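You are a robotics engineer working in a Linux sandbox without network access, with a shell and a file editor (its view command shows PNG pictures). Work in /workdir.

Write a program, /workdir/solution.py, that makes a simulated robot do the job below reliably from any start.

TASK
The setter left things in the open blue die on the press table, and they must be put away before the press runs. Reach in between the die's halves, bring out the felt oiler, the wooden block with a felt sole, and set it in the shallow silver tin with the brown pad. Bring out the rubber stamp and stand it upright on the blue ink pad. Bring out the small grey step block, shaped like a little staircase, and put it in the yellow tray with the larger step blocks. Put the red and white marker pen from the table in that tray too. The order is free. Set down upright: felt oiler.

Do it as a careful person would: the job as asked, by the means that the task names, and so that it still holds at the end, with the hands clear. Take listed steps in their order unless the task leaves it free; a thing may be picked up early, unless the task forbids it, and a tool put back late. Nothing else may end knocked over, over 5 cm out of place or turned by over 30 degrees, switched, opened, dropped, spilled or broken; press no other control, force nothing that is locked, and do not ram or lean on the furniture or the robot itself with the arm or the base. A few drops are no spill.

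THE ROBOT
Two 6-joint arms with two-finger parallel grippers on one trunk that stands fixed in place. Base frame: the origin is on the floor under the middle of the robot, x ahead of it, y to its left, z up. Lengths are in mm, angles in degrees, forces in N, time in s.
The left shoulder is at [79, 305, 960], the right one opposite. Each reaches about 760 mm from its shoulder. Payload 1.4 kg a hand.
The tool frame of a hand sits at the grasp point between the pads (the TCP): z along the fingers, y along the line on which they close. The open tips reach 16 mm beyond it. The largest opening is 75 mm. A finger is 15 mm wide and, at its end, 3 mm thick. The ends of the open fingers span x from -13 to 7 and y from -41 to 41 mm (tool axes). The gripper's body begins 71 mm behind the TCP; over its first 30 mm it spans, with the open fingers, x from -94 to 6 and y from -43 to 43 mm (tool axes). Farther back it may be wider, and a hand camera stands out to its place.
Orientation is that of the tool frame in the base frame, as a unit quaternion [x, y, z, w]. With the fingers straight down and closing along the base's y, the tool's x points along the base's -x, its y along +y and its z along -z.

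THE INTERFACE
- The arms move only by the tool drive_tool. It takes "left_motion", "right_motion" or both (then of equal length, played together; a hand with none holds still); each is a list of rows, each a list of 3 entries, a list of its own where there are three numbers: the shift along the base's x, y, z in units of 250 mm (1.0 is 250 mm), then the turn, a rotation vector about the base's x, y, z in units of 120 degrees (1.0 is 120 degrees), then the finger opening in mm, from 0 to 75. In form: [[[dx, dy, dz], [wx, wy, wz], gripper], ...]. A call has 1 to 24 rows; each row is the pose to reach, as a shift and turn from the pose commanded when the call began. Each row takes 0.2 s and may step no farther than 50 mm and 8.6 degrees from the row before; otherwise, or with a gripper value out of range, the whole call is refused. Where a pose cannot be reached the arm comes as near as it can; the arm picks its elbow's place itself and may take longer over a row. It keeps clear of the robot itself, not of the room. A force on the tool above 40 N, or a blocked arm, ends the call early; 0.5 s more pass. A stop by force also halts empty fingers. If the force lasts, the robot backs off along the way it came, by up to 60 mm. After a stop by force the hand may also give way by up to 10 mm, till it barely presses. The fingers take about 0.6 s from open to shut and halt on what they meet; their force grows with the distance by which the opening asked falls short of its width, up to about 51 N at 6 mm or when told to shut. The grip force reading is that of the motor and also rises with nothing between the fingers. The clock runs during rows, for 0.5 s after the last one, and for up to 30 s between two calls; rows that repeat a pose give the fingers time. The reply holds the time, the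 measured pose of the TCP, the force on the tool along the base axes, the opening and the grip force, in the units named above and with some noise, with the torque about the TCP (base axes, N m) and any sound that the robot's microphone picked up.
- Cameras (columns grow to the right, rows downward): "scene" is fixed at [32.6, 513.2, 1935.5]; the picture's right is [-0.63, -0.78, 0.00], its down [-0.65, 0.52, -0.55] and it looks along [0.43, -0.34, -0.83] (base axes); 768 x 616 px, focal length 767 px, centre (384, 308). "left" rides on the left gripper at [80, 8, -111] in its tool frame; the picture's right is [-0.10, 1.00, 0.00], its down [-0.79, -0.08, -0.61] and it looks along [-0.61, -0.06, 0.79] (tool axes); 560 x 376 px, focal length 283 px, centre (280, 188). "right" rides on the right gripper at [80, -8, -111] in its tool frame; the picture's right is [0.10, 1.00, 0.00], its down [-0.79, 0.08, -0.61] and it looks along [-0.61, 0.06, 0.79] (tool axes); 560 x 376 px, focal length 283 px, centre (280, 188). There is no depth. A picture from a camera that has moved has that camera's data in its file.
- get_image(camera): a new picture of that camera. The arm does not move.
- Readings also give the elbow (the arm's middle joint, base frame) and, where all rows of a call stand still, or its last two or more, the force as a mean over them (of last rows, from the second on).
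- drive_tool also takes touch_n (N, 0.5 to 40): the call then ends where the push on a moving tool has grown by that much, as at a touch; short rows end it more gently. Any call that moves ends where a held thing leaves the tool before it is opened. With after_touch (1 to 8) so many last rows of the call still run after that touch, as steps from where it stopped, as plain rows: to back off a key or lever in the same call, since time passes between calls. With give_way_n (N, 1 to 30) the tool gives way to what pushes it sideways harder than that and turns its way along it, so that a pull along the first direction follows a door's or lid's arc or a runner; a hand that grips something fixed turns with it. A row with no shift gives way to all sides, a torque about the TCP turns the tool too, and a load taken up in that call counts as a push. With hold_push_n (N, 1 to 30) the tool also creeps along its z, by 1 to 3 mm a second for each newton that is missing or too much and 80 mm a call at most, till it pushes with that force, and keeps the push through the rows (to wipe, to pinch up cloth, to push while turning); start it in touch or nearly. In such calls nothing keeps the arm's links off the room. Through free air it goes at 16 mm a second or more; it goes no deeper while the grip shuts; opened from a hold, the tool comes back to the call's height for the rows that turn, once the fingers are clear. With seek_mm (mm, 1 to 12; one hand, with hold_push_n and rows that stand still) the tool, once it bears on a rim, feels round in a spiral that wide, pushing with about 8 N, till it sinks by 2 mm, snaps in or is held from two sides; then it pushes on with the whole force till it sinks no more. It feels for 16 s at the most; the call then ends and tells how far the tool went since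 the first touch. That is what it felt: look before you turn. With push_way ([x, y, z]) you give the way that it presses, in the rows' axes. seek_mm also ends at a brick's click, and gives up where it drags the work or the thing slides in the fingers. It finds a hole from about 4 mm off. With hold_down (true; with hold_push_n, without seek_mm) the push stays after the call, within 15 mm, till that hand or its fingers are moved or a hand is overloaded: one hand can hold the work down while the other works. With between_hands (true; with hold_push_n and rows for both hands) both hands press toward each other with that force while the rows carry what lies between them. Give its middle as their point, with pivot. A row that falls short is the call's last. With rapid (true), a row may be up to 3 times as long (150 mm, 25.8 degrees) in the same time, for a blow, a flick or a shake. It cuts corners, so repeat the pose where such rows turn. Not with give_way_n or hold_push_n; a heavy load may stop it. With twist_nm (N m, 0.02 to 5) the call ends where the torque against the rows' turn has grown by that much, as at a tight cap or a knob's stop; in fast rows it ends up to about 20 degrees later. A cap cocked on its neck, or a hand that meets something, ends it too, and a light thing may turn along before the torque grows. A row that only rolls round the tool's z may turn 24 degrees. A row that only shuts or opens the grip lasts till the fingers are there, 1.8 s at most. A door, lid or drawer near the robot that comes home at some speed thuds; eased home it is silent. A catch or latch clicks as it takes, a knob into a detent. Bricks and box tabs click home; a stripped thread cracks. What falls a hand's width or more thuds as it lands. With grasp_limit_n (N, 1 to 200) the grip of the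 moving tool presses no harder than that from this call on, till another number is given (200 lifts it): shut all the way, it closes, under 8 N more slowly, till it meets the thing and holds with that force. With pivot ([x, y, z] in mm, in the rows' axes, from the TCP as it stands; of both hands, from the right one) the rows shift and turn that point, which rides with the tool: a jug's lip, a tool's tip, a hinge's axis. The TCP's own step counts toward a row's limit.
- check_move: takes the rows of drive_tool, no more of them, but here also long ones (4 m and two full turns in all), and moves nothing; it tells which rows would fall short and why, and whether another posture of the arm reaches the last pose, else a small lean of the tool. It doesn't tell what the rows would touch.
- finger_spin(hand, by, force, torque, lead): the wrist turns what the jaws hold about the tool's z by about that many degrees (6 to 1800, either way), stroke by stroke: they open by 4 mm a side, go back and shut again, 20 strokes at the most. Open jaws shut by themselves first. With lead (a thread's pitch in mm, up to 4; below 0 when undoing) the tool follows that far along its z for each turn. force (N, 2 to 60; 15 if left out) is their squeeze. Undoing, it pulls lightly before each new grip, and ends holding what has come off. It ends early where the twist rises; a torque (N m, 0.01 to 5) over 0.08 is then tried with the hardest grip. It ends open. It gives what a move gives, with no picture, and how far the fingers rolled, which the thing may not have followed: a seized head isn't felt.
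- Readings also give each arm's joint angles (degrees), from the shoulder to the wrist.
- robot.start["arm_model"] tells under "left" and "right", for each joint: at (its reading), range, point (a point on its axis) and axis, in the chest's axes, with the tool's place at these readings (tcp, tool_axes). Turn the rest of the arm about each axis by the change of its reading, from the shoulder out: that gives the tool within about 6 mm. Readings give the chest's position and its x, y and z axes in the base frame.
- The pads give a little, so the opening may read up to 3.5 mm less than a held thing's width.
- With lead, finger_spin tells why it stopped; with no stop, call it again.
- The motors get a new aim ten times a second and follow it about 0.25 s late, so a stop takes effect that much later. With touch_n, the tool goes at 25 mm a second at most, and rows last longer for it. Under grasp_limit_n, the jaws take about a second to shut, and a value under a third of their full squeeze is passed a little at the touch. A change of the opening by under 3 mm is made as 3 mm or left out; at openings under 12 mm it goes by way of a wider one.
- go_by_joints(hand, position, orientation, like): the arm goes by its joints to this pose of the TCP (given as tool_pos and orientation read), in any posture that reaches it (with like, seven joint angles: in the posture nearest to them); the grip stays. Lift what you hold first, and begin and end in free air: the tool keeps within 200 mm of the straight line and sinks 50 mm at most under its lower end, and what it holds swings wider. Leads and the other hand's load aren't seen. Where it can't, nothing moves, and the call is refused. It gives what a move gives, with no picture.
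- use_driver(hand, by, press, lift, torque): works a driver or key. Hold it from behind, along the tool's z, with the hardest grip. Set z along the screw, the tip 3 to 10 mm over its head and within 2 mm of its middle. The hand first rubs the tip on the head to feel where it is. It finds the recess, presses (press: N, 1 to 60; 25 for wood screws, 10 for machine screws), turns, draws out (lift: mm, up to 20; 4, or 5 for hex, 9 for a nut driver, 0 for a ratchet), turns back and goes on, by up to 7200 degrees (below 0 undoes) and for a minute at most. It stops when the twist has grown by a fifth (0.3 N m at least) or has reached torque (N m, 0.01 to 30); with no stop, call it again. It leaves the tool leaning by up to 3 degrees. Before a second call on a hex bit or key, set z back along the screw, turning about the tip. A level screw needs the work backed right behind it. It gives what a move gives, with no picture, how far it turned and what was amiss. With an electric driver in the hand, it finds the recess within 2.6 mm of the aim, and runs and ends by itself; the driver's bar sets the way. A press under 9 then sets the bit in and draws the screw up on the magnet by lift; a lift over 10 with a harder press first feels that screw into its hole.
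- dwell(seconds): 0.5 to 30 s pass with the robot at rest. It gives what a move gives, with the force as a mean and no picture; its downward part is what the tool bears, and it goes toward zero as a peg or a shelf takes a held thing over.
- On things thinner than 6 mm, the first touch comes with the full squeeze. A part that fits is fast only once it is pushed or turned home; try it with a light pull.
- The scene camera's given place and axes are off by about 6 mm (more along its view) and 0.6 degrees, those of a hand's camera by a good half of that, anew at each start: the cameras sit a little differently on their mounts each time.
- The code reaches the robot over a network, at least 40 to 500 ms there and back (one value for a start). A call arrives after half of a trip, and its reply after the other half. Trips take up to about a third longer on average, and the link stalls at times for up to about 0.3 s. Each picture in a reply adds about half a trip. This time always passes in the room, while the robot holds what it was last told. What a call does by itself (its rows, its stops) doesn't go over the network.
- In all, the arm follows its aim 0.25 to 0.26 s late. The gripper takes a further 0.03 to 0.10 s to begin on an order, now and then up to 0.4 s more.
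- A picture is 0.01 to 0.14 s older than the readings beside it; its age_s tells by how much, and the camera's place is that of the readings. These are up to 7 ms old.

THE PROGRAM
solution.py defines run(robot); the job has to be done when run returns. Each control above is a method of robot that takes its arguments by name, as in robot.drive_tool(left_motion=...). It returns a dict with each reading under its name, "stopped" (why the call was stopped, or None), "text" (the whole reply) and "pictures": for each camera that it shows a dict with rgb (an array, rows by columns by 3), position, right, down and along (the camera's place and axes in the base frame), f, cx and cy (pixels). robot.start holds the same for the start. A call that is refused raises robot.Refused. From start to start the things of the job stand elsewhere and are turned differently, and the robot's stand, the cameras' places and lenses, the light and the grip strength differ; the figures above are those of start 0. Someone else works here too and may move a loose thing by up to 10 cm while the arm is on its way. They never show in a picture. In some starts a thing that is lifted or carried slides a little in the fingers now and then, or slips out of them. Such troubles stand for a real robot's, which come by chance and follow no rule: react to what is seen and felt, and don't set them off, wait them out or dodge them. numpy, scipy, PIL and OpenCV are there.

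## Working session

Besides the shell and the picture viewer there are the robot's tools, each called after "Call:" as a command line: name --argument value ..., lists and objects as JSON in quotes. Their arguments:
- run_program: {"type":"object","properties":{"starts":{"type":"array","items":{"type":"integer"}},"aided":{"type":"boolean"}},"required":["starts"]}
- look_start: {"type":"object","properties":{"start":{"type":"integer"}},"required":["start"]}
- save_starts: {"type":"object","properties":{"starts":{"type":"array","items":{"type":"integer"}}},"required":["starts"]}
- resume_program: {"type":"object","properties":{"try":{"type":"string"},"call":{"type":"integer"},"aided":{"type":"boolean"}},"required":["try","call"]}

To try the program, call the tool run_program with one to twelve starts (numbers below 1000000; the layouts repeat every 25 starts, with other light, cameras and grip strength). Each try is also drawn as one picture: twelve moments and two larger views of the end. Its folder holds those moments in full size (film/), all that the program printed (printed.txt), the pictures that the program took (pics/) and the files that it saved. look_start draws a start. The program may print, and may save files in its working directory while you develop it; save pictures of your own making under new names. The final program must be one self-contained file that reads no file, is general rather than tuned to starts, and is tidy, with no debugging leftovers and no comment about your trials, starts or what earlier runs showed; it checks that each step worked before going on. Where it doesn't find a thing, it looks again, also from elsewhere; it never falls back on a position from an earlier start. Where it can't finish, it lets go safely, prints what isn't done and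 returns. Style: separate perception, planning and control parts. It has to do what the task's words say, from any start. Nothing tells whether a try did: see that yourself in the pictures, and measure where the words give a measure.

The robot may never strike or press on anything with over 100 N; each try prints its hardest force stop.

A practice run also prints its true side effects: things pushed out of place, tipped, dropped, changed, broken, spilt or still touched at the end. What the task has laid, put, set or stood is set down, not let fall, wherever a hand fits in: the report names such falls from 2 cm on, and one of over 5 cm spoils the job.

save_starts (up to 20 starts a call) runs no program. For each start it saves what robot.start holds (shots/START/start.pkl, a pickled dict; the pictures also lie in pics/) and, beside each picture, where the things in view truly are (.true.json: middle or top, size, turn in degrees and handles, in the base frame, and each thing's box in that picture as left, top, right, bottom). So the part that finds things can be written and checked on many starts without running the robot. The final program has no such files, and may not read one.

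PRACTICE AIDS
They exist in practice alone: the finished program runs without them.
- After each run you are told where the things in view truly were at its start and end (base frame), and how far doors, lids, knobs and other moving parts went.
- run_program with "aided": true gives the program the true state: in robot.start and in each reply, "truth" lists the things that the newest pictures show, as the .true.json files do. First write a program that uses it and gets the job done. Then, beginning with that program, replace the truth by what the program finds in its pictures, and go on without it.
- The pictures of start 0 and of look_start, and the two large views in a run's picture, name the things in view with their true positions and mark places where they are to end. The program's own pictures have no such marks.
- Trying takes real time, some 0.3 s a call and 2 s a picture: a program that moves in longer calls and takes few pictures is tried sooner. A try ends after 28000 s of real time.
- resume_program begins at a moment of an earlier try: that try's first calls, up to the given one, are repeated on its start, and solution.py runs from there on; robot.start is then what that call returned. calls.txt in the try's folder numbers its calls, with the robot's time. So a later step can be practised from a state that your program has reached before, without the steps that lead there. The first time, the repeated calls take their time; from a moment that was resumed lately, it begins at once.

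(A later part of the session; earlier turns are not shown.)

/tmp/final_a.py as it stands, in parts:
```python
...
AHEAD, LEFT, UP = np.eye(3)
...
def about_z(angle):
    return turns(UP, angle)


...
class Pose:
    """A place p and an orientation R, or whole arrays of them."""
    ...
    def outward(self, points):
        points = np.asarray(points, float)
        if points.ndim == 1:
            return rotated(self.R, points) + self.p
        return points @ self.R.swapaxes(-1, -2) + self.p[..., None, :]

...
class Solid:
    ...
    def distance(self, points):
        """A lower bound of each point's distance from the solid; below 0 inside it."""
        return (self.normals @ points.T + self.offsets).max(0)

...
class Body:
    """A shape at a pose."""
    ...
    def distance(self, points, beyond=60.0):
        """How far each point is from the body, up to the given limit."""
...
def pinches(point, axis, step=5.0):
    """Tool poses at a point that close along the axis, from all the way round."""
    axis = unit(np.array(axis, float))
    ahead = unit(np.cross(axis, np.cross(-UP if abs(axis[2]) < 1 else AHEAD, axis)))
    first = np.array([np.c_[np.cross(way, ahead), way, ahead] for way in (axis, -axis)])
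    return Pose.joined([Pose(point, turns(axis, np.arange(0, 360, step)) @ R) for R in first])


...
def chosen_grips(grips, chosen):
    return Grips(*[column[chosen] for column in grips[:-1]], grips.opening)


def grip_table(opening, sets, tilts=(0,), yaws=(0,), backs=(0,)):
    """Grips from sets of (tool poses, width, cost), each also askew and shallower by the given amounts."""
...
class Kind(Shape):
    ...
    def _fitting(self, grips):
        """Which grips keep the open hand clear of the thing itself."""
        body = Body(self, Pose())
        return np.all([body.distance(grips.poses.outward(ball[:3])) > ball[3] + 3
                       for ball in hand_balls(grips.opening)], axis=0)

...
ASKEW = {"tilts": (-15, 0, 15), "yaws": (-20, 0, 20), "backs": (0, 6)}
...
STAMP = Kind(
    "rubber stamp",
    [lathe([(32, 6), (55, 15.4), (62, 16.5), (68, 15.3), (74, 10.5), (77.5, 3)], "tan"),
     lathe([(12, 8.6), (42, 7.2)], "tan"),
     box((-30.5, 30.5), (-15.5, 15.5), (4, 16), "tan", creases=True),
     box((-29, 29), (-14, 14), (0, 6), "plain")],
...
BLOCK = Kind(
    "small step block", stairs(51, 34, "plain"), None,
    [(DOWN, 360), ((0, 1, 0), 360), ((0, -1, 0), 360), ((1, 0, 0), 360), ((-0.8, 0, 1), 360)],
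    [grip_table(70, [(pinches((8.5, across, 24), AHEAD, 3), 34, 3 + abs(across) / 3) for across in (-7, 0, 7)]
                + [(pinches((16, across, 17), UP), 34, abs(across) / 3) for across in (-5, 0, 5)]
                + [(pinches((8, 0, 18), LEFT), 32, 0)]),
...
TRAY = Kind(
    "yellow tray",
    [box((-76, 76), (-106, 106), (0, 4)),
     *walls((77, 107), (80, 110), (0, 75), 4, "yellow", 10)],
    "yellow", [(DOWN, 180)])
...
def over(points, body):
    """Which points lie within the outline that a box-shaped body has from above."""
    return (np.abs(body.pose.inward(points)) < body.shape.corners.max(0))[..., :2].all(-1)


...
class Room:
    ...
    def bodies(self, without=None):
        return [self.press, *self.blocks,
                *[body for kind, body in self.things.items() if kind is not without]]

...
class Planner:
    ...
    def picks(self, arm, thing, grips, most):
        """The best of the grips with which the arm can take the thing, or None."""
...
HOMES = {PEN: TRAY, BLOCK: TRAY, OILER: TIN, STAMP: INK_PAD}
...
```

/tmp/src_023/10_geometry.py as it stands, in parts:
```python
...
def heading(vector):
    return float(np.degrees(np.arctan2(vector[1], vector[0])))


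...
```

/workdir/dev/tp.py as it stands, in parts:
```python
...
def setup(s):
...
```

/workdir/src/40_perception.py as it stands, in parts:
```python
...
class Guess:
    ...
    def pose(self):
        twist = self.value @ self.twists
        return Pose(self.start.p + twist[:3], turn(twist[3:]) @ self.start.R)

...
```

```bash
cd /workdir/dev; cat drop.py; cat mk.sh; cat rp.py; cat s1.py; cat sc.py; cat ../src/40_perception.py
```

```text
# practice only: let things go during a carry, to exercise the recovery
_DROPS = {BLOCK: 3, PEN: 0, OILER: 1, STAMP: 1}
_travel, _drive0 = Job.travel, Arm._drive
_rng = np.random.default_rng()
def travel(self, arm, joints):
    arm.doomed = bool(arm.held and _DROPS[arm.held.shape] > 0)
    try: _travel(self, arm, joints)
    finally: arm.doomed = False
def _drive(self, shifts, spins, **options):
    if getattr(self, "doomed", False) and len(shifts) >= 9:
        self.doomed = False; _DROPS[self.held.shape] -= 1
        k = int(_rng.integers(3, len(shifts) - 3)); gap = min(75, self.gap + 14)
        rows = [[(a / 250).tolist(), (b / 120).tolist(), 0.0 if i < k - 1 else gap] for i, (a, b) in enumerate(zip(shifts[:k + 3], spins))]
        self._note(self.robot.drive_tool(**{f"{self.side}_motion": rows}))
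        log("DROP", self.held.shape.name, k, len(shifts), self.pose.p)
        return _drive0(self, np.zeros((3, 3)), np.zeros((3, 3)))
    return _drive0(self, shifts, spins, **options)
Job.travel, Arm._drive = travel, _drive
#!/bin/bash
cd /workdir; cat src/[0-9]*.py dev/debug.py > solution.py; python -c "import ast;ast.parse(open('solution.py').read())"
# replay the hand views of a run through the present perception
from st import *
TN={"yellow tray":"parts tray","oil tin":"oil pad tin"}
import lib
class Rob:
    def get_image(s,camera): return dict(pictures={camera:s.d})
def replay(r,show=True):
    V=views(r); room,arms,pl=state(r,V[0]['n']); rob=Rob(); eyes=Eyes(rob,arms); eyes.room=room; out=[]; G=lib.__dict__; msgs=[]
    G['log']=lambda *a: msgs.append(' '.join(map(str,a))); G['trace']=lambda p,rm,a,reg,seen: msgs.append(('reg',reg,p))
    for a in arms: a.error=np.zeros(9)
    st=V[0]['truth']['rubber stamp'][0]; off=room.press.pose.p-(st-(90,0,249)); prev=V[0]; NV=[]
    for v in V:
        a=arms[v['side']=='right']; rob.d,_=picof(r,v); a.mount=Pose(*v['mount']); a.gap=v['gap']
        a.stated_mount=Pose([80,8*a.mirror,-111],a.mount.R)
        a.stated_mount=stated(r,a); a.note_camera(Picture(rob.d).camera)
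        rec={SH[k]:Pose(p,Rm) for k,p,Rm in v['bodies'] if SH[k] in LOOSE}
        a.held=v['held'] and Body(SH[v['held'][0]],Pose(*v['held'][1:]))
        for k in LOOSE:
            t=v['truth'].get(TN.get(k.name,k.name))
            if k not in rec or (a.held and a.held.shape is k): room.things.pop(k,None)
            elif k in room.things and t is not None and np.linalg.norm(room.things[k].middle-t[0]-off)>40 or k not in room.things and k.name not in v['seen']: room.put(k,rec[k])
        room.blocks=[Body(LARGE_BLOCK,Pose(p,Rm)) for k,p,Rm in v['bodies'] if k==LARGE_BLOCK.name]
        wanted=[SH[k] for k in v['seen'] if SH[k] in CARRIED][-1:] if not a.held else []
        near=rec[wanted[0]].p if wanted else None
        eyes._find_blocks=lambda *a: None
        msgs.clear(); seen=eyes.look_from_hand(a,wanted,Lead(room.places_for(wanted[0],near,200)) if wanted else None); reg=[m for m in msgs if m[0]=='reg'][0]; p=reg[2]
        es=[]
        for k in seen:
            t=v['truth'].get(TN.get(k.name,k.name))
            if t is not None:
                e=room.things[k].middle-t[0]-off; ya=wrapped(heading(room.things[k].pose.R[:,0])-t[1],180)
                es.append(f"{k.name.split()[-1]} {seen[k].quality:.2f}/{seen[k].share:.1f} {e[0]:.0f},{e[1]:.0f},{ya:.0f}°")
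                if k in wanted: out.append((r,v['n'],k.name,*e[:2],ya))
        for k in wanted:
            if k not in seen: es.append('MISSED '+k.name); out.append((r,v['n'],k.name,np.nan,np.nan,np.nan))
        if show: print(v['n'],v['side'][0],[m.split()[1] for m in msgs if type(m) is str and 'register' in m],[m[7:] for m in msgs if type(m) is str and ('grip' in m or 'miss' in m)],' | '.join(es),flush=True)
        NV.append(dict(v,camera=(np.array(p.camera.p),np.array(p.camera.R)),seen=[k.name for k in seen],held=a.held and (a.held.shape.name,np.array(a.held.pose.p),np.array(a.held.pose.R)),bodies=[(b.shape.name,np.array(b.pose.p),np.array(b.pose.R)) for b in room.bodies()]))
    pickle.dump(NV,open(rundir(r)+'/replay.pkl','wb'))
    return out
_st={}
def stated(r,a):
    if (r,a.side) not in _st:
        s=int(rundir(r).split('start')[-1]); d=load(s if os.path.exists(f'/workdir/shots/{s}') else s%25); b=Arm(R(d),a.side)
        _st[r,a.side]=b.pose.inverse()@Picture(d['pictures'][a.side]).camera
    return _st[r,a.side]
if __name__=='__main__':
    O=[o for r in sys.argv[1].split(',') for o in replay(r,len(sys.argv)<3)]
    for k in CARRIED:
        e=np.abs(np.array([o[3:] for o in O if o[2]==k.name]).reshape(-1,3))
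        if len(e): print(k.name,len(e),'missed',np.isnan(e[:,0]).sum(),'median',np.nanmedian(e,0),'p90',np.nanpercentile(e,90,0),'max',np.nanmax(e,0))
# first scene look of a run, replayed
from vw import *
import lib
def first_scene(r):
    f=[f for f in handfiles(r) if 'scene' in f][1]
    return loadpic(f)
def scene_eyes(r):
    s=int(rundir(r).split('start')[-1]); d=load(s%25)
    class R:
        start=d
        def get_image(s,camera): return dict(pictures={camera:pic})
    pic=first_scene(r); rob=R(); arms=[]
    e=Eyes(rob,arms); assert e.find_press(); return e,s
if __name__=='__main__':
    for r in sys.argv[1].split(','):
        e,s=scene_eyes(r); room=e.room; p=e.scene_picture(); o=room.press.pose.p; print(r,o)
        e._recognise(p,[TRAY,INK_PAD,TIN,PEN])
        for k,dy,dx in((OILER,100,87),(STAMP,0,90)):
            S=room.bodies(k); m=match(p,k,Pose(o+(dx,dy,210),about_z(-90)),S); print(' true',k.name,round(m.quality,2),round(m.share,2),m.pose.p-o)
            print('  likely',(np.array(likely_places(p,k,k.rests[0][0],room.places_for(k),S,6))-o).round().tolist())
        a=np.hstack([p.rgb.astype(np.uint8),np.dstack([p.layers[LAYERS.index("tan")].astype(int)*2]*3).astype(np.uint8)]); save(a,'/workdir/dev/a.png')
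from vw import *
def scene(r,n):
    v=[v for v in views(r) if v['n']==n][0]; d,p=picof(r,v); M=Pose(*v['mount']); cam=p.camera; p.camera=M
    for s in hand_shape(v['gap'],1 if v['side']=='left' else -1).solids: p.cover(s.points,3)
    p.camera=cam
    return v,p,[Body(SH[n],Pose(pp,R)) for n,pp,R in v['bodies']]
if __name__=='__main__':
  for n in (42,44,49,52):
    v,p,B=scene(11,n); S=[b for b in B if b.shape is not BLOCK]; pl=level_places(S); t0=time.time()
    print(n,p.camera.p,np.array(likely_places(p,BLOCK,pl,S,10)).round().tolist())
    m=match(p,BLOCK,Pose([694,24,1110],about_z(-90)),S); print('  true',m.quality,m.share,m.pose.p)
    m=search(p,BLOCK,pl,S,BLOCK.rests[:1],10); print('  found',m.quality,m.share,m.pose.p,heading(m.pose.R[:,0]),time.time()-t0)

# ----------------------------------------------------------------------------
# Perception: laying the models' outlines over the pictures
# ----------------------------------------------------------------------------

# hue, the saturations over which the paint fades in and out, and its width
HUES = {
    "tan": (70, (0.10, 0.22), (0.62, 0.80), 0.08),
    "yellow": (80, (0.42, 0.65), (3, 4), 0.18),
    "red": (32, (0.20, 0.40), (3, 4), 0.15),
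    "blue": (246, (0.18, 0.33), (3, 4), 0.08),
    "teal": (217, (0.08, 0.20), (0.45, 0.60), 0.07),
}
CHROMA = np.float32([[1, -1, 0], [1, 1, -2]]).T / np.float32([2, 6]) ** 0.5
BLURS = (6.0, 3.0, 1.5)


def blurred(image, sigma):
    image = np.asarray(image, np.float32)
    return cv2.GaussianBlur(image, (0, 0), sigma) if sigma else image


class Guess:
    """A pose with the ways in which it may be off.

    Each twist is a shift and a turn; value tells how much of each is applied.
    """

    def __init__(self, pose, twists=(), covariance=()):
        self.start, self.twists = pose, np.reshape(twists, (-1, 6))
        self.covariance = np.reshape(covariance, (len(self.twists),) * 2)
        self.value = np.zeros(len(self.twists))

    @staticmethod
    def around(pose, spreads, axes=np.eye(3)):
        """Free along and about the given axes, by the six spreads that are not 0."""
        spreads = np.array(spreads, float)
        free = spreads > 0
        return Guess(pose, np.kron(np.eye(2), axes.T)[free], np.diag(spreads[free] ** 2))

    @property
    def pose(self):
        twist = self.value @ self.twists
        return Pose(self.start.p + twist[:3], turn(twist[3:]) @ self.start.R)

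    def motion(self, points):
        """How the points move with each freedom: points by 3 by freedoms."""
        arms = np.radians(points - self.pose.p)[:, None]
        return (self.twists[:, :3] + np.cross(self.twists[:, 3:], arms)).swapaxes(1, 2)


class Picture:
    """An image with its camera, its edges and a likelihood map for each paint."""

    def __init__(self, shot):
        self.f, self.centre = shot["f"], np.array([shot["cx"], shot["cy"]]) - 0.5
        self.size = np.array(shot["rgb"].shape[1::-1])
        self.camera = Pose(shot["position"], np.array([shot[k] for k in ("right", "down", "along")]).T)
        self.blind = np.zeros(self.size[::-1], np.uint8)
        self.rgb = shot["rgb"]
        logs = blurred(np.log(np.float32(self.rgb) + 8), 0.7)
        light, chroma = logs.mean(2), logs @ CHROMA
        some = chroma[::4, ::4].reshape(-1, 2)
        chroma -= np.median(some[np.argsort((some ** 2).sum(1))[:len(some) // 2]], axis=0)
        self.tones = np.dstack([light, 1.5 * chroma])
        self.glare = cv2.erode(light, np.ones((2, 2), np.uint8)) > 5.3
        self.layers = [np.int8(np.rint(127 * layer)) for layer in self._layers(light, blurred(chroma, 0.8))]
        self._soft = {}

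    def _edge_layers(self):
        dx, dy = (cv2.Sobel(self.tones, -1, *order, scale=1 / 8) for order in ((1, 0), (0, 1)))
        xx, yy, xy = (dx * dx).sum(2), (dy * dy).sum(2), (dx * dy).sum(2)
        self.grain = max(0.012, 1.5 * float(np.median(xx + yy)) ** 0.5)
        power = xx + yy + self.grain ** 2
        return (xx - yy) / power, 2 * xy / power

    def _layers(self, light, chroma):
        """The maps that LAYERS names, with values from -1 to 1."""
        edges = self._edge_layers()
        yield from edges
        for hue, rise, fall, width in HUES.values():
            along, off = np.moveaxis(chroma @ about_z(hue)[:2, :2].astype(np.float32), 2, 0)
            yield ramp(along, *rise) * (1 - ramp(along, *fall)) * np.exp(-0.5 * (off / width) ** 2)
        grey = 1 - ramp(np.linalg.norm(chroma, axis=2), 0.2, 0.45)
        small = cv2.resize(light, None, fx=0.125, fy=0.125, interpolation=cv2.INTER_AREA)
        lighter = light - cv2.resize(blurred(small, 4), tuple(self.size))
        yield grey * (1 - ramp(light, 5.35, 5.5))
        yield grey * ramp(lighter, 0.15, 0.5)
        yield ramp(-lighter, 0.2, 0.7)
        yield np.hypot(*edges)
        yield 0 * grey

    def project(self, points):
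        local = self.camera.inward(points)
        return self.centre + self.f * local[..., :2] / np.maximum(local[..., 2:], 1e-3)

    def depth(self, points):
        return self.camera.inward(points)[..., 2]

    def shows(self, points):
        """Which points lie in the picture, outside the part that the robot covers."""
        pixels = self.project(points)
        inside = ((pixels > 3) & (pixels < self.size - 4)).all(-1) & (self.depth(points) > 30)
        column, row = pixels[inside].round().astype(int).T
        inside[inside] = self.blind[row, column] == 0
        return inside

    def at(self, image, points):
        """The values of an image of the picture's size where the points appear."""
        column, row = self.project(points).round().clip(0, self.size - 1).astype(int).T
        return image[row, column]

    def cover(self, points, margin):
        """Ignore the part of the picture that the hull of the points covers."""
        hull = cv2.convexHull(self.project(points).clip(-3000, 3000).astype(np.int32))
        cv2.fillConvexPoly(self.blind, hull, 1)
        cv2.polylines(self.blind, [hull], True, 1, 2 * margin + 1)
        self.unload()

    def unload(self):
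        """Drop the blurred maps; they are made anew when they are needed."""
        self._soft = {}

    def read(self, layers, pixels, blur=0.0):
        """The values of the given layers at the pixels; 0 beyond the picture."""
        if blur not in self._soft:
            self._soft[blur] = np.ravel([np.pad(np.int8(np.rint(blurred(layer * (self.blind == 0), blur))), 1)
                                         for layer in self.layers])
        width, height = self.size + 2
        column = (pixels[..., 0] + 1.5).clip(0, width - 1).astype(np.int32)
        row = (pixels[..., 1] + 1.5).clip(0, height - 1).astype(np.int32)
        return self._soft[blur][(layers * height + row) * width + column] / np.float32(127)

    def hidden(self, points, bodies):
        hidden = np.zeros(len(points), bool)
        for body in bodies:
            rest = np.flatnonzero(~hidden)
            hidden[rest] = body.entry(self.camera.p, points[rest], -0.35) < 1
        return hidden

    def sees(self, points, bodies):
        """Which points the picture shows, with none of the bodies before them."""
        seen = self.shows(points)
        seen[seen] = ~self.hidden(points[seen], bodies)
        return seen

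    def changes(self, earlier, points):
        """How much the picture differs around each point from an earlier one of the same view."""
        difference = np.log((blurred(self.rgb, 1.2) + 20) / (blurred(earlier.rgb, 1.2) + 20))
        difference = np.linalg.norm(difference - np.median(difference, axis=(0, 1)), axis=2)
        return self.at(blurred(difference * ((self.blind | earlier.blind) == 0), 4), points)


class Outline:
    """Points on the visible edges of a shape, in its own frame.

    cores are points on the inner side of the edges, rim tells the silhouette from
    the creases and the faint seams, and share is the part of the whole outline that is in view.
    """

    def __init__(self, guess, points, tangents, cores, paints, rim, seams=False, share=1.0):
        self.guess, self.points, self.tangents, self.cores = guess, points, tangents, cores
        self.paints, self.rim, self.share = paints, rim, share
        self.weights = 1.0 + rim - 0.6 * seams

    def __len__(self):
        return len(self.points)

    @staticmethod
    def of_shape(picture, shape, guess, screens=(), most=300):
        pose = guess.pose
        facing = (shape.sides * (pose.inward(picture.camera.p) - shape.points)[:, None]).sum(2) > 0
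        rim = facing[:, 0] != facing[:, 1]
        near = picture.depth(pose.outward(shape.points)) < 1.3 * picture.f
        chosen = np.flatnonzero(rim | (shape.creases & facing.all(1) & (near | ~shape.seams)))
        points = pose.outward(shape.points[chosen])
        own = ~picture.hidden(points, [Body(shape, pose)])
        chosen, points = chosen[own], points[own]
        seen = picture.shows(points)
        seen[seen] = ~picture.hidden(points[seen] + 3 * UP, screens)
        tops = rim & (facing & (shape.sides @ pose.R[2] > 0.999)).any(1)
        clear = seen & ~(tops[chosen] & picture.at(picture.glare, points))
        chosen, pixels = chosen[clear], picture.project(points[clear])
        for cell in (2, 3, 4, 6, 8, 12, 16):
            kept = np.unique((pixels // cell) @ (1, 4096), return_index=True)[1]
            if len(kept) <= most:
                break
        chosen = chosen[kept]
        return Outline(guess, shape.points[chosen], shape.tangents[chosen], shape.cores[chosen],
                       shape.layers[chosen], rim[chosen], shape.seams[chosen],
                       seen.mean() if len(seen) else 0.0)

    @staticmethod
    def of_lines(lines, count=20):
        shares = np.linspace(0, 1, count)[:, None, None]
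        points = (lines[:, 0] + shares * (lines[:, 1] - lines[:, 0])).reshape(-1, 3)
        tangents = np.tile(unit(lines[:, 1] - lines[:, 0]), (count, 1))
        return Outline(Guess(Pose()), points, tangents, points,
                       np.full(len(points), LAYERS.index("plain")), np.zeros(len(points), bool))

    def drawn(self, picture):
        """The points in the room, their pixels, the outward normals and the cores' pixels."""
        pose = self.guess.pose
        points = pose.outward(self.points)
        pixels, cores = picture.project(points), picture.project(pose.outward(self.cores))
        normals = unit(picture.project(points + self.tangents @ pose.R.T) - pixels)[:, ::-1] * (-1, 1)
        normals[((pixels - cores) * normals).sum(1) < 0] *= -1
        return points, pixels, normals, cores

    def probes(self, picture, blur):
        """Where to read which layer, and with what weight, to tell how well it lies."""
        _, pixels, normals, cores = self.drawn(picture)
        room = ((pixels - cores) * normals).sum(1, keepdims=True)
        inside = pixels - normals * np.minimum(1 + blur, room)
        nx, ny = normals.T
        zero = np.zeros(len(self), int)
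        return (np.array([zero, zero + 1, self.paints, self.paints, self.paints]),
                np.array([pixels, pixels, inside, (pixels + cores) / 2, pixels + normals * (1 + blur)]),
                np.array([nx * nx - ny * ny, 2 * nx * ny, zero + 0.4, zero + 0.3, self.rim * -0.6]))

    def contrast(self, picture):
        """From 0 to 1: how much of the outline lies on edges."""
        if len(self) < 12:
            return 0.0
        layers, pixels, weights = self.probes(picture, 1.5)
        normals = self.drawn(picture)[2]
        edges = np.max([(picture.read(layers[:2], pixels[:2] + step * normals) * weights[:2]).sum(0)
                        for step in (-0.8, 0, 0.8)], axis=0).clip(0)
        return float(np.average(edges, weights=self.weights))

    def distinctness(self, picture, shifts):
        """For each shift of a grey thing: how well it lies on edges, rather than among them."""
        points, pixels, normals, _ = self.drawn(picture)
        layers, probes, signs = self.probes(picture, 1.5)
        layers[2:], signs = LAYERS.index("grey"), np.float32(signs)
        moves = (picture.project(points[::8] + shifts[:, None]) - pixels[::8]).repeat(8, 1)
        probes = np.float32(probes) + np.float32(moves[:, None, :len(self)])
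        on, *beside = ((picture.read(layers[:2], probes[:, :2] + np.float32(step * normals), 1.0)
                        * signs[:2]).sum(1) for step in (0, -3, 3))
        paint = (picture.read(layers[2:], probes[:, 2:], 1.0) * signs[2:]).sum(1).mean(1)
        return np.average(on - 0.35 * np.clip(beside, 0, 1).sum(0), 1, self.weights) + 0.4 * paint

    def quality(self, picture):
        """The same, less if the paints are wrong; glare or a label may hide a third of each.

        The edges of a plain thing are faint, and a grainy picture is allowed to show less of them.
        """
        painted = self.paints != LAYERS.index("plain")
        if not painted.any():
            return self.contrast(picture) * float(1 + 0.15 * ramp(picture.grain, 0.045, 0.08))
        layers, pixels, _ = self.probes(picture, 1.5)
        found = picture.read(layers[2:4], pixels[2:4]).mean(0)
        for paint in np.unique(self.paints):
            chosen = self.paints == paint
            found[chosen] = np.sort(found[chosen])[chosen.sum() // 3:].mean()
        return self.contrast(picture) * float(0.2 + 0.8 * ramp(found[painted].mean(), 0, 0.7))


class Fit:
    """Moves a camera and some outlines, each within its freedoms, onto a picture's edges."""

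    def __init__(self, picture, camera, outlines):
        self.picture, self.camera = picture, camera
        self.outlines = [outline for outline in outlines if len(outline)]
        self.guesses = [camera] + [outline.guess for outline in self.outlines]
        self.ends = np.cumsum([len(guess.value) for guess in self.guesses])
        self.prior = np.linalg.inv(block_diag(*[guess.covariance for guess in self.guesses]))

    @property
    def value(self):
        return np.concatenate([guess.value for guess in self.guesses])

    @value.setter
    def value(self, value):
        for guess, part in zip(self.guesses, np.split(value, self.ends[:-1])):
            guess.value = part
        self.picture.camera = self.camera.pose

    def _linearised(self):
        """Pixels, normals, pixels per mm, and how the pixels move with the freedoms."""
        picture, parts = self.picture, []
        for k, outline in enumerate(self.outlines):
            points, pixels, normals, _ = outline.drawn(picture)
            motion = np.zeros((len(points), 3, self.ends[-1]))
            motion[..., :self.ends[0]] = -self.camera.motion(points)
            motion[..., self.ends[k]:self.ends[k + 1]] = outline.guess.motion(points)
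            scale, axes = picture.f / picture.depth(points), picture.camera.R.T
            lens = axes[:2] - ((pixels - picture.centre) / picture.f)[..., None] * axes[2]
            parts.append((pixels, normals, scale, scale[:, None, None] * lens @ motion))
        return [np.concatenate(column) for column in zip(*parts)]

    def coarse(self, blurs=BLURS, most=4000):
        """Scatter trial poses over the blurred picture and keep the best; gives its score."""
        random = np.random.default_rng(0)
        start = self.value
        _, normals, _, slopes = self._linearised()
        across = (normals[..., None] * slopes).sum(1)
        sharpness = across.T @ across / len(across)
        best, earlier = start[None], self.prior
        for blur in blurs:
            layers, pixels, weights = (np.concatenate(column, axis=1) for column in zip(
                *[outline.probes(self.picture, blur) for outline in self.outlines]))
            later = self.prior + sharpness / blur ** 2
            for information in (earlier, later):
                cells = np.sqrt(np.linalg.det(later) / np.linalg.det(information))
                count = int(np.clip(12 * cells, most / 16, most))
                noise = random.normal(size=(count, len(start))) @ np.linalg.inv(
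                    np.linalg.cholesky(information))
                trials = np.vstack([best, best[np.arange(count) % len(best)] + noise])
                moves = np.float32(slopes @ (trials - start).T).transpose(2, 0, 1)
                read = self.picture.read(layers, np.float32(pixels) + moves[:, None], blur)
                scores = (read * np.float32(weights)).sum((1, 2)) / len(normals)
                scores -= 0.002 * ((trials @ self.prior) * trials).sum(1)
                best = trials[np.argsort(-scores)[:8]]
            earlier = later
        self.value = best[0]
        return scores.max()

    def _edges(self, pixels, normals, reach):
        """The likeliest edge across each outline point, and how clear it is."""
        picture, steps = self.picture, np.arange(-reach - 1, reach + 1.01, 0.5)
        line = pixels[:, None] + steps[:, None] * normals[:, None]
        tones = np.mean([cv2.remap(picture.tones, np.float32(line + side * normals[:, None, ::-1] * (-1, 1)),
                                   None, cv2.INTER_LINEAR, borderMode=cv2.BORDER_REPLICATE)
                         for side in (-1.5, 0, 1.5)], axis=0)
        slope = np.linalg.norm(tones[:, 2:] - tones[:, :-2], axis=2)
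        before, peak, after = slope[:, :-2], slope[:, 1:-1], slope[:, 2:]
        steps, line = steps[2:-2], line[:, 2:-2]
        paints, rim = (np.concatenate([getattr(outline, name) for outline in self.outlines])[:, None]
                       for name in ("paints", "rim"))
        border = (picture.read(paints, line - 2 * normals[:, None])
                  - picture.read(paints, line + 2 * normals[:, None])).clip(0) * rim
        clarity = (peak >= np.maximum(before, after)) * peak / (peak + 3 * picture.grain) * (1 + 2 * border)
        at = np.arange(len(pixels)), (clarity * np.exp(-(steps / reach) ** 2)).argmax(1)
        bend = np.minimum(before[at] - 2 * peak[at] + after[at], -1e-6)
        offsets = steps[at[1]] + (0.25 * (before[at] - after[at]) / bend).clip(-0.5, 0.5)
        return pixels + offsets[:, None] * normals, clarity[at]

    def fine(self, reaches=(5, 4, 3, 2)):
        """Pull the outlines onto the nearest edges; gives the covariance that is left."""
        for reach in reaches:
            edges, clarity = self._edges(*self._linearised()[:2], reach)
            for _ in range(2):
                pixels, normals, scale, slopes = self._linearised()
                misses = ((edges - pixels) * normals).sum(1)
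                across = (normals[..., None] * slopes).sum(1)
                weights = clarity / (1 + (3 * misses / reach) ** 2) / (4 + 2 * scale ** 2)
                information = self.prior + across.T @ (across * weights[:, None])
                self.value = self.value + np.linalg.solve(
                    information, across.T @ (weights * misses) - self.prior @ self.value)
        return np.linalg.inv(information)
```

```bash
cd /workdir/dev; export OMP_NUM_THREADS=1 OPENBLAS_NUM_THREADS=1; cat > dr.py <<'E'
# how often a dropped thing can be gripped again
from tp import *
def samples(s,kind,n):
    room,arms,pl=setup(s); rng=np.random.default_rng(s); out=[]
    if HOMES[kind] not in room.things or kind not in room.things: return room,arms,pl,out
    a=room.things[kind].pose.p.copy(); a[0]=room.press.pose.p[0]-15; b=room.things[HOMES[kind]].pose.p
    others=room.bodies(kind)
    for _ in range(200):
        p=a+(b-a)*rng.random()+rng.normal(size=3)*25; p[2]=900
        rest=kind.rests[rng.integers(len(kind.rests))][0]
        body=Body(kind,Pose(p,about_z(rng.random()*360))@rest)
        pts=body.pose.outward(kind.skin); pts[:,2]=np.maximum(pts[:,2],902)
        if min(o.distance(pts).min() for o in others)<0.5 or any(over(body.middle,o) for o in others[1:]): continue
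        out.append(body)
        if len(out)>=n: break
    return room,arms,pl,out
if __name__=='__main__':
    kind=eval(sys.argv[1]); n=int(sys.argv[2]); T=[]
    for s in [s for s in range(25) if s!=6]:
        room,arms,pl,B=samples(s,kind,n); row=''
        for b in B:
            room.things[kind]=b
            t=next((i for i,g in enumerate(kind.grips) if any(pl.picks(a,b,g,1) for a in arms)),9); T.append(t); row+=str(t)
        print(s,room.press.pose.p.round(),room.things[HOMES[kind]].pose.p.round() if B else '',row,flush=True)
    print(np.bincount(T)/len(T))
E
(timeout 500 python dr.py BLOCK 16 > /tmp/d1.txt &  timeout 500 python dr.py OILER 16 > /tmp/d2.txt; wait); timeout 300 python dr.py STAMP 12 | tail -1; cat /tmp/d1.txt; tail -1 /tmp/d2.txt
```

```text
[0.6 0.2 0.  0.  0.  0.  0.  0.  0.  0.3]
0 [650. 280. 900.] [450.  50. 900.] 1111119111999919
1 [650. 280. 900.] [450.  50. 900.] 9199991919999911
2 [600. 130. 900.] [ 400. -100.  900.] 9119999999191999
3 [600. 130. 900.] [ 393. -103.  900.] 1991999999999119
4 [ 650. -220.  900.] [ 443. -469.  900.] 9110111019111009
5 [650. 280. 900.] [450.  50. 900.] 1119999199999999
7 [ 650. -220.  900.] [ 450. -450.  900.] 9111199119199199
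8 [ 650. -220.  900.] [ 441. -465.  900.] 1910119111191111
9 [ 650. -220.  900.] [ 450. -450.  900.] 1990199199991199
10 [ 650. -220.  900.] [ 450. -450.  900.] 9911119919191999
11 [600. -70. 900.] [ 410. -263.  900.] 9999919999999999
12 [600. 130. 900.] [ 400. -100.  900.] 9191911999999999
13 [ 650. -220.  900.] [ 450. -450.  900.] 9901199991901901
14 [600. 130. 900.] [411. -47. 900.] 9919999999999999
15 [600.  30. 900.] [ 400. -200.  900.] 9999999919991911
16 [600. 130. 900.] [ 400. -100.  900.] 9991119919991919
17 [600. 180. 900.] [400. -50. 900.] 0999199999191099
18 [600.  80. 900.] [ 400. -150.  900.] 1911119911991911
19 [600. 130. 900.] [ 400. -100.  900.] 9199111999199999
20 [650. 280. 900.] [450.  50. 900.] 9919999111199191
21 [600. -70. 900.] [ 400. -300.  900.] 1119199119191991
22 [600. -70. 900.] [ 405. -327.  900.] 1111910111111191
23 [650. 280. 900.] [450.  50. 900.] 9119019999999191
24 [600. 130. 900.] [ 400. -100.  900.] 9191199991919991
[0.  0.4 0.  0.  0.  0.  0.  0.  0.  0.6]
[0.9 0.1 0.  0.  0.  0.  0.  0.  0.  0. ]
```

```bash
cd /workdir/dev; export OMP_NUM_THREADS=1 OPENBLAS_NUM_THREADS=1; cat > dr2.py <<'E'
from dr import *
def fit(t): return chosen_grips(t,BLOCK._fitting(t))
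S=[(pinches(point, axis, 10), width, 0) for across in (-7, 0, 7)
                     for point, axis, width in (((6, across, 22), AHEAD, 38), ((16, across, 17), UP, 34))]+ [(pinches((along, 0, height), LEFT, 10), 32, 0)
                   for along, height in ((8, 18), (14, 24), (0, 9), (16, 10))]
tabs={'now':BLOCK.grips[1],
 'o50':fit(grip_table(50,S,**ASKEW)),
 'back':fit(grip_table(62,S,tilts=(-15,0,15),yaws=(-20,0,20),backs=(0,6,12,18))),
 'tilt30':fit(grip_table(62,S,tilts=(-30,-15,0,15,30),yaws=(-20,0,20),backs=(0,6,12))),
 'o52t30':fit(grip_table(52,S,tilts=(-30,-15,0,15,30),yaws=(-20,0,20),backs=(0,6,12))),
 'all':fit(grip_table(66,S,tilts=(-45,-30,-15,0,15,30,45),yaws=(-40,-20,0,20,40),backs=(0,6,12)))}
print({k:len(t.poses) for k,t in tabs.items()})
Rr=[]
for s in [0,2,4,7,11,14,15,17,18,21]:
    room,arms,pl,B=samples(s,BLOCK,12)
    for b in B:
        room.things[BLOCK]=b
        r=[any(pl.picks(a,b,g,1) for a in arms) for g in tabs.values()]
        tr=room.things[TRAY]; d=tr.distance(b.pose.outward(BLOCK.skin)).min()
        Rr.append(r+[any(r),*(b.middle-room.press.pose.p)[:2],d,room.press.pose.p[0],np.argmax([rest.R[2]@b.pose.R[2] for rest,_ in BLOCK.rests])])
Rr=np.array(Rr,float); print(list(tabs),Rr[:,:7].mean(0).round(2).tolist())
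np.set_printoptions(precision=0,suppress=True,linewidth=200,threshold=100000)
print(Rr[Rr[:,6]==0][:,7:])
for k in range(5): print(k,(Rr[Rr[:,-1]==k][:,:7].mean(0)*100))
E
timeout 560 python dr2.py
```

```text
{'now': 9622, 'o50': 3824, 'back': 20026, 'tilt30': 21192, 'o52t30': 9970, 'all': 43438}
['now', 'o50', 'back', 'tilt30', 'o52t30', 'all'] [0.41, 0.28, 0.67, 0.62, 0.55, 0.69, 0.74]
[[ -55. -123.   22.  650.    1.]
 [ -42. -163.   18.  600.    2.]
 [ -75. -134.    1.  600.    1.]
 [ -41. -130.   30.  600.    1.]
 [ -48.  -93.   20.  600.    1.]
 [ -58. -112.   10.  600.    0.]
 [ -48. -108.   20.  600.    0.]
 [ -46. -101.   32.  600.    3.]
 [ -40. -123.   27.  600.    2.]
 [ -43. -140.   18.  600.    1.]
 [ -56. -128.   16.  600.    2.]
 [ -59. -101.    4.  600.    0.]
 [ -45. -134.   20.  600.    2.]
 [ -42. -148.   22.  600.    0.]
 [ -52. -179.    1.  600.    4.]
 [ -63.  -82.    9.  600.    4.]
 [ -57. -157.    7.  600.    3.]
 [ -42. -155.   17.  600.    2.]
 [ -52. -120.    8.  600.    2.]
 [ -54. -125.    9.  600.    3.]
 [ -41. -144.   18.  600.    2.]
 [ -37. -100.   22.  600.    1.]
 [ -42. -158.   18.  600.    0.]
 [ -52. -130.   20.  600.    2.]
 [ -40. -164.   33.  600.    3.]
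 [ -59. -189.    3.  600.    1.]
 [ -53. -147.   19.  600.    1.]
 [ -79. -131.    4.  600.    4.]
 [ -63. -163.   10.  600.    1.]
 [ -71. -136.    3.  600.    1.]
 [ -48. -179.   24.  600.    1.]]
0 [46. 38. 75. 71. 58. 67. 79.]
1 [29. 18. 46. 54. 39. 57. 61.]
2 [48. 30. 65. 61. 65. 65. 65.]
3 [39. 22. 78. 52. 43. 74. 83.]
4 [45. 36. 73. 77. 73. 86. 86.]
```

```bash
cd /workdir/dev; export OMP_NUM_THREADS=1 OPENBLAS_NUM_THREADS=1; cat ../src/10_geometry.py | sed -n 1,266p; cat > dr3.py <<'E'
from dr import *
Rr=[]
for s in [0,2,4,7,11,14,15,17,18,21]:
    room,arms,pl,B=samples(s,STAMP,10)
    for b in B:
        room.things[STAMP]=b
        r=[any(pl.picks(a,b,g,1) for a in arms) for g in STAMP.grips]
        d=min(o.distance(b.pose.outward(STAMP.skin)).min() for o in room.bodies(STAMP)[1:])
        Rr.append([any(r),*(b.middle-room.press.pose.p)[:2],d,room.press.pose.p[0],np.argmax([rest.R[2]@b.pose.R[2] for rest,_ in STAMP.rests]),heading(b.pose.R[:,2])])
Rr=np.array(Rr,float)
np.set_printoptions(precision=0,suppress=True,linewidth=200,threshold=100000)
print(len(Rr));print(Rr[Rr[:,0]==0][:,1:])
E
timeout 300 python dr3.py
```

```text
# ----------------------------------------------------------------------------
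# Geometry: poses, convex solids and the bodies made of them (mm, degrees)
# ----------------------------------------------------------------------------

AHEAD, LEFT, UP = np.eye(3)
LAYERS = ("edge cosine", "edge sine", "tan", "yellow", "red", "blue", "teal",
          "grey", "white", "black", "busy", "plain")


def turn(vector):
    """The rotation matrix of a rotation vector."""
    return cv2.Rodrigues(np.radians(np.asarray(vector, float)))[0]


def turn_vector(matrix):
    """The rotation vector of a rotation matrix."""
    return np.degrees(Rotation.from_matrix(np.array(matrix)).as_rotvec())


def turns(axis, angles):
    """The rotation matrices for many angles about one axis."""
    cross = np.cross(np.eye(3), axis)
    angles = np.radians(angles)[..., None, None]
    return np.eye(3) + np.sin(angles) * cross + (1 - np.cos(angles)) * (cross @ cross)


def angle_about(axis, start, end):
    """The turn about the axis that brings the direction start to end."""
    flat = (start * end).sum(-1) - (start @ axis) * (end @ axis)
    return np.degrees(np.arctan2(np.cross(start, end) @ axis, flat))


def rotated(matrices, vectors):
    return (matrices @ vectors[..., None])[..., 0]


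def about_z(angle):
    return turns(UP, angle)


def unit(vector):
    return vector / np.maximum(np.linalg.norm(vector, axis=-1, keepdims=True), 1e-9)


def heading(vector):
    return float(np.degrees(np.arctan2(vector[1], vector[0])))


def wrapped(angle, period=360.0):
    return (angle + period / 2) % period - period / 2


def ramp(value, low, high):
    return np.clip((value - low) / (high - low), 0, 1)


def batches(items, size):
    return (items[first:first + size] for first in range(0, len(items), size))


def grid(*axes):
    """All combinations of the given values, one in each row."""
    return np.stack(np.meshgrid(*axes, indexing="ij"), -1).reshape(-1, len(axes)).astype(float)


class Pose:
    """A place p and an orientation R, or whole arrays of them."""

    def __init__(self, p=(0, 0, 0), R=np.eye(3)):
        p, R = np.asarray(p, float), np.asarray(R, float)
        many = np.broadcast_shapes(p.shape[:-1], R.shape[:-2])
        self.p, self.R = np.broadcast_to(p, many + (3,)), np.broadcast_to(R, many + (3, 3))

    @staticmethod
    def joined(poses):
        return Pose(np.vstack([pose.p.reshape(-1, 3) for pose in poses]),
                    np.vstack([pose.R.reshape(-1, 3, 3) for pose in poses]))

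    def __len__(self):
        return len(self.p)

    def __getitem__(self, index):
        return Pose(self.p[index], self.R[index])

    def __matmul__(self, other):
        return Pose(self.p + rotated(self.R, other.p), self.R @ other.R)

    def inverse(self):
        back = self.R.swapaxes(-1, -2)
        return Pose(-rotated(back, self.p), back)

    def outward(self, points):
        points = np.asarray(points, float)
        if points.ndim == 1:
            return rotated(self.R, points) + self.p
        return points @ self.R.swapaxes(-1, -2) + self.p[..., None, :]

    def inward(self, points):
        return (np.asarray(points, float) - self.p) @ self.R

    def shifted(self, shift):
        return Pose(self.p + shift, self.R)

    def offset(self, other):
        """The shift and the turn that lead from this pose to the other."""
        return other.p - self.p, turn_vector(other.R @ self.R.T)

    def apart(self, other):
        """The distance and the angle between this pose and the other."""
        return tuple(np.linalg.norm(part, axis=-1) for part in self.offset(other))


class Solid:
    """A convex part with the name of its paint (None: it is not looked for)."""

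    def __init__(self, points, paint=None, creases=False):
        points = np.asarray(points, float)
        hull = ConvexHull(points)
        self.points, self.paint, self.creases = points[hull.vertices], paint, creases
        self.low, self.high = points.min(0), points.max(0)
        self.middle = (self.low + self.high) / 2
        self.radius = np.linalg.norm(self.points - self.middle, axis=1).max()
        planes = np.unique(hull.equations.round(5) + 0.0, axis=0).astype(np.float32)
        self.normals, self.offsets = planes[:, :3].copy(), planes[:, 3:].copy()
        ends, sides = [], []
        for face, (corners, neighbours) in enumerate(zip(hull.simplices, hull.neighbors)):
            for k, other in enumerate(neighbours):
                pair = hull.equations[[face, other], :3]
                if other > face and pair[0] @ pair[1] < 0.9999:
                    ends.append(points[np.delete(corners, k)])
                    sides.append(pair)
        self.edge_ends, self.edge_sides = np.array(ends), np.array(sides)

    def distance(self, points):
        """A lower bound of each point's distance from the solid; below 0 inside it."""
        return (self.normals @ points.T + self.offsets).max(0)

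    def entry(self, eye, points, swell=0.0):
        """The share of the way from the eye to each point at which the solid is met."""
        start = self.normals @ eye[:, None] + self.offsets - swell
        rate = self.normals @ (points - eye).T
        rate[np.abs(rate) < 1e-9] = 1e-9
        share = -start / rate
        enter = np.where(rate < 0, share, 0.0).max(0).clip(0)
        leave = np.where(rate > 0, share, np.inf).min(0)
        return np.where(enter < leave, enter, np.inf)


def box(x, y, z, paint=None, bevel=0.0, creases=False):
    """A box between the given limits, with rounded edges if bevel is given."""
    low, high = np.sort(np.array([x, y, z], float), axis=1).T
    signs = grid((-1, 1), (-1, 1), (-1, 1))
    corners = (low + high) / 2 + signs * ((high - low) / 2 - bevel)
    if bevel:
        ways = unit(grid((0, 1), (0, 1), (0, 1))[1:])
        corners = (corners[:, None] + bevel * signs[:, None] * ways).reshape(-1, 3)
    return Solid(corners, paint, creases)


def lathe(profile, paint=None, at=(0, 0, 0), axis=2, sides=16):
    """A solid of revolution from (place along the axis, radius) pairs."""
    angles = np.arange(sides) * 2 * np.pi / sides
    points = np.array([(r * np.cos(a), r * np.sin(a), h) for h, r in profile for a in angles])
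    return Solid(np.roll(points, (axis + 1) % 3, axis=1) + at, paint)


def walls(foot, top, height, thickness, paint, corner):
    """The walls and corner posts of an open box; foot and top are its outer half sizes."""
    spans = np.c_[np.subtract(foot, corner + 1), np.add(top, 1)]
    solids = [box(x * spans[0], y * spans[1], np.add(height, (-1, 1))) for x, y in grid((-1, 1), (-1, 1))]
    for axis, sign in itertools.product((0, 1), (-1, 1)):
        points = []
        for half, z in ((foot, height[0]), (top, height[1])):
            for inset, end in itertools.product((0, thickness), (-1, 1)):
                point = [0, 0, z]
                point[axis] = sign * (half[axis] - inset)
                point[1 - axis] = end * (half[1 - axis] - corner)
                points.append(point)
        solids.append(Solid(points, paint))
    return solids


class Shape:
    """A rigid set of solids, with points spread along the edges of the painted ones."""

    def __init__(self, name, solids, spacing=2.0):
        self.name, self.solids = name, solids
        self.corners = np.vstack([solid.points for solid in solids])
        self.middle = (self.corners.min(0) + self.corners.max(0)) / 2
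        self.radius = np.linalg.norm(self.corners - self.middle, axis=1).max()
        marks = []
        for solid in (solid for solid in solids if solid.paint):
            for (start, end), sides in zip(solid.edge_ends, solid.edge_sides):
                count = max(1, round(np.linalg.norm(end - start) / spacing))
                marks += [(start + (k + 0.5) / count * (end - start), unit(end - start), sides,
                           solid.middle, LAYERS.index(solid.paint), solid.creases) for k in range(count)]
        if marks:
            columns = [np.array(column) for column in zip(*marks)]
            self.points, self.tangents, self.sides, self.cores, self.layers, self.creases = columns
            self.seams = self._find_seams()

    def unpainted(self):
        """The same shape, to be told by its edges alone."""
        shape = copy.copy(self)
        shape.layers = np.full_like(self.layers, LAYERS.index("plain"))
        return shape

    def _find_seams(self):
        """Which points of edges lie where two solids meet flush; they keep their outer side only."""
        def inside(first, second):
            probes = self.points + first * self.sides[:, 0] + second * self.sides[:, 1]
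            return np.any([solid.distance(probes) < 0 for solid in self.solids], axis=0)

        seams = self.creases & (inside(0.4, -0.4) | inside(-0.4, 0.4)) & ~inside(0.4, 0.4)
        self.sides[seams] = self.sides[seams, inside(0.4, -0.4)[seams].astype(int)][:, None]
        return seams


class Body:
    """A shape at a pose."""

    def __init__(self, shape, pose):
        self.shape, self.pose = shape, pose

    @property
    def middle(self):
        return self.pose.outward(self.shape.middle)

    @property
    def corners(self):
        return self.pose.outward(self.shape.corners)

    @property
    def cores(self):
        return self.pose.outward([solid.middle for solid in self.shape.solids])

    def distance(self, points, beyond=60.0):
        """How far each point is from the body, up to the given limit."""
        def box_distance(low, high):
            return np.maximum(np.float32(low)[:, None] - local, local - np.float32(high)[:, None]).max(0)

        gaps = np.full(len(points), beyond, np.float32)
        local = np.float32(self.pose.R.T) @ np.float32(points).T - np.float32(self.pose.p @ self.pose.R)[:, None]
        near = np.flatnonzero(box_distance(self.shape.corners.min(0), self.shape.corners.max(0)) < beyond)
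        if len(near):
            local, least = np.take(local, near, axis=1), gaps[near]
            low, high = local.min(1) - beyond, local.max(1) + beyond
            for solid in self.shape.solids:
                if (solid.low < high).all() and (solid.high > low).all():
                    close = np.flatnonzero(box_distance(solid.low, solid.high) < least)
                    least[close] = np.minimum(least[close], solid.distance(np.take(local, close, axis=1).T))
            gaps[near] = least
        return gaps

    def entry(self, eye, points, swell=0.0):
        """The share of the way from the eye to each point at which the body is met."""
        eye, points = self.pose.inward(eye), self.pose.inward(points)
        ways = unit(points - eye)
        shares = np.full(len(points), np.inf)
        for solid in self.shape.solids:
            offset = solid.middle - eye
            near = offset @ offset - (ways @ offset) ** 2 < (solid.radius + 2 * abs(swell)) ** 2
            if near.any():
                shares[near] = np.minimum(shares[near], solid.entry(eye, points[near], swell))
        return shares

78
[[-135.   36.    7.  650.    2.  122.]
 [ -78.   -9.   31.  650.    2. -107.]
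 [ -59.   22.   26.  650.    2.  -15.]
 [ -50.   42.   17.  600.    2.   92.]
 [ -45.    5.   16.  600.    2.  -64.]
 [ -66.   19.    4.  600.    2.  155.]
 [-147.   42.    7.  600.    1.  -71.]
 [ -67.   69.   28.  600.    2. -105.]
 [ -45.   21.   11.  600.    2. -114.]
 [ -34.   -2.   22.  650.    2.   94.]
 [ -37.  -35.   18.  650.    2.  -92.]
 [ -45.   17.    1.  650.    1.  -60.]
 [ -56.  -29.    3.  650.    1.  104.]
 [-107.  -44.    1.  650.    1.   95.]
 [-123.  -28.   11.  650.    1.  114.]
 [-123.  -43.    9.  650.    1. -118.]
 [ -64.  -43.   13.  600.    2.   24.]
 [ -71.  -30.   14.  600.    2.    5.]
 [-115.   30.    1.  600.    1.  108.]
 [ -49.   16.    7.  600.    1.   99.]
 [ -35.  -15.   21.  600.    2.  -73.]
 [ -41.  -14.   21.  600.    2.  -82.]
 [ -39.  -34.    3.  600.    1.  -70.]
 [-157.   67.    3.  600.    1.  178.]
 [ -71.  -16.    2.  600.    2. -128.]
 [ -73.  -23.    9.  600.    2. -113.]
 [ -58.  -35.    3.  600.    2.   25.]
 [ -66.  -26.    5.  600.    2.  -96.]
 [ -41.  -26.   12.  600.    2.  -62.]
 [ -65.  -16.   14.  600.    2. -114.]]
```

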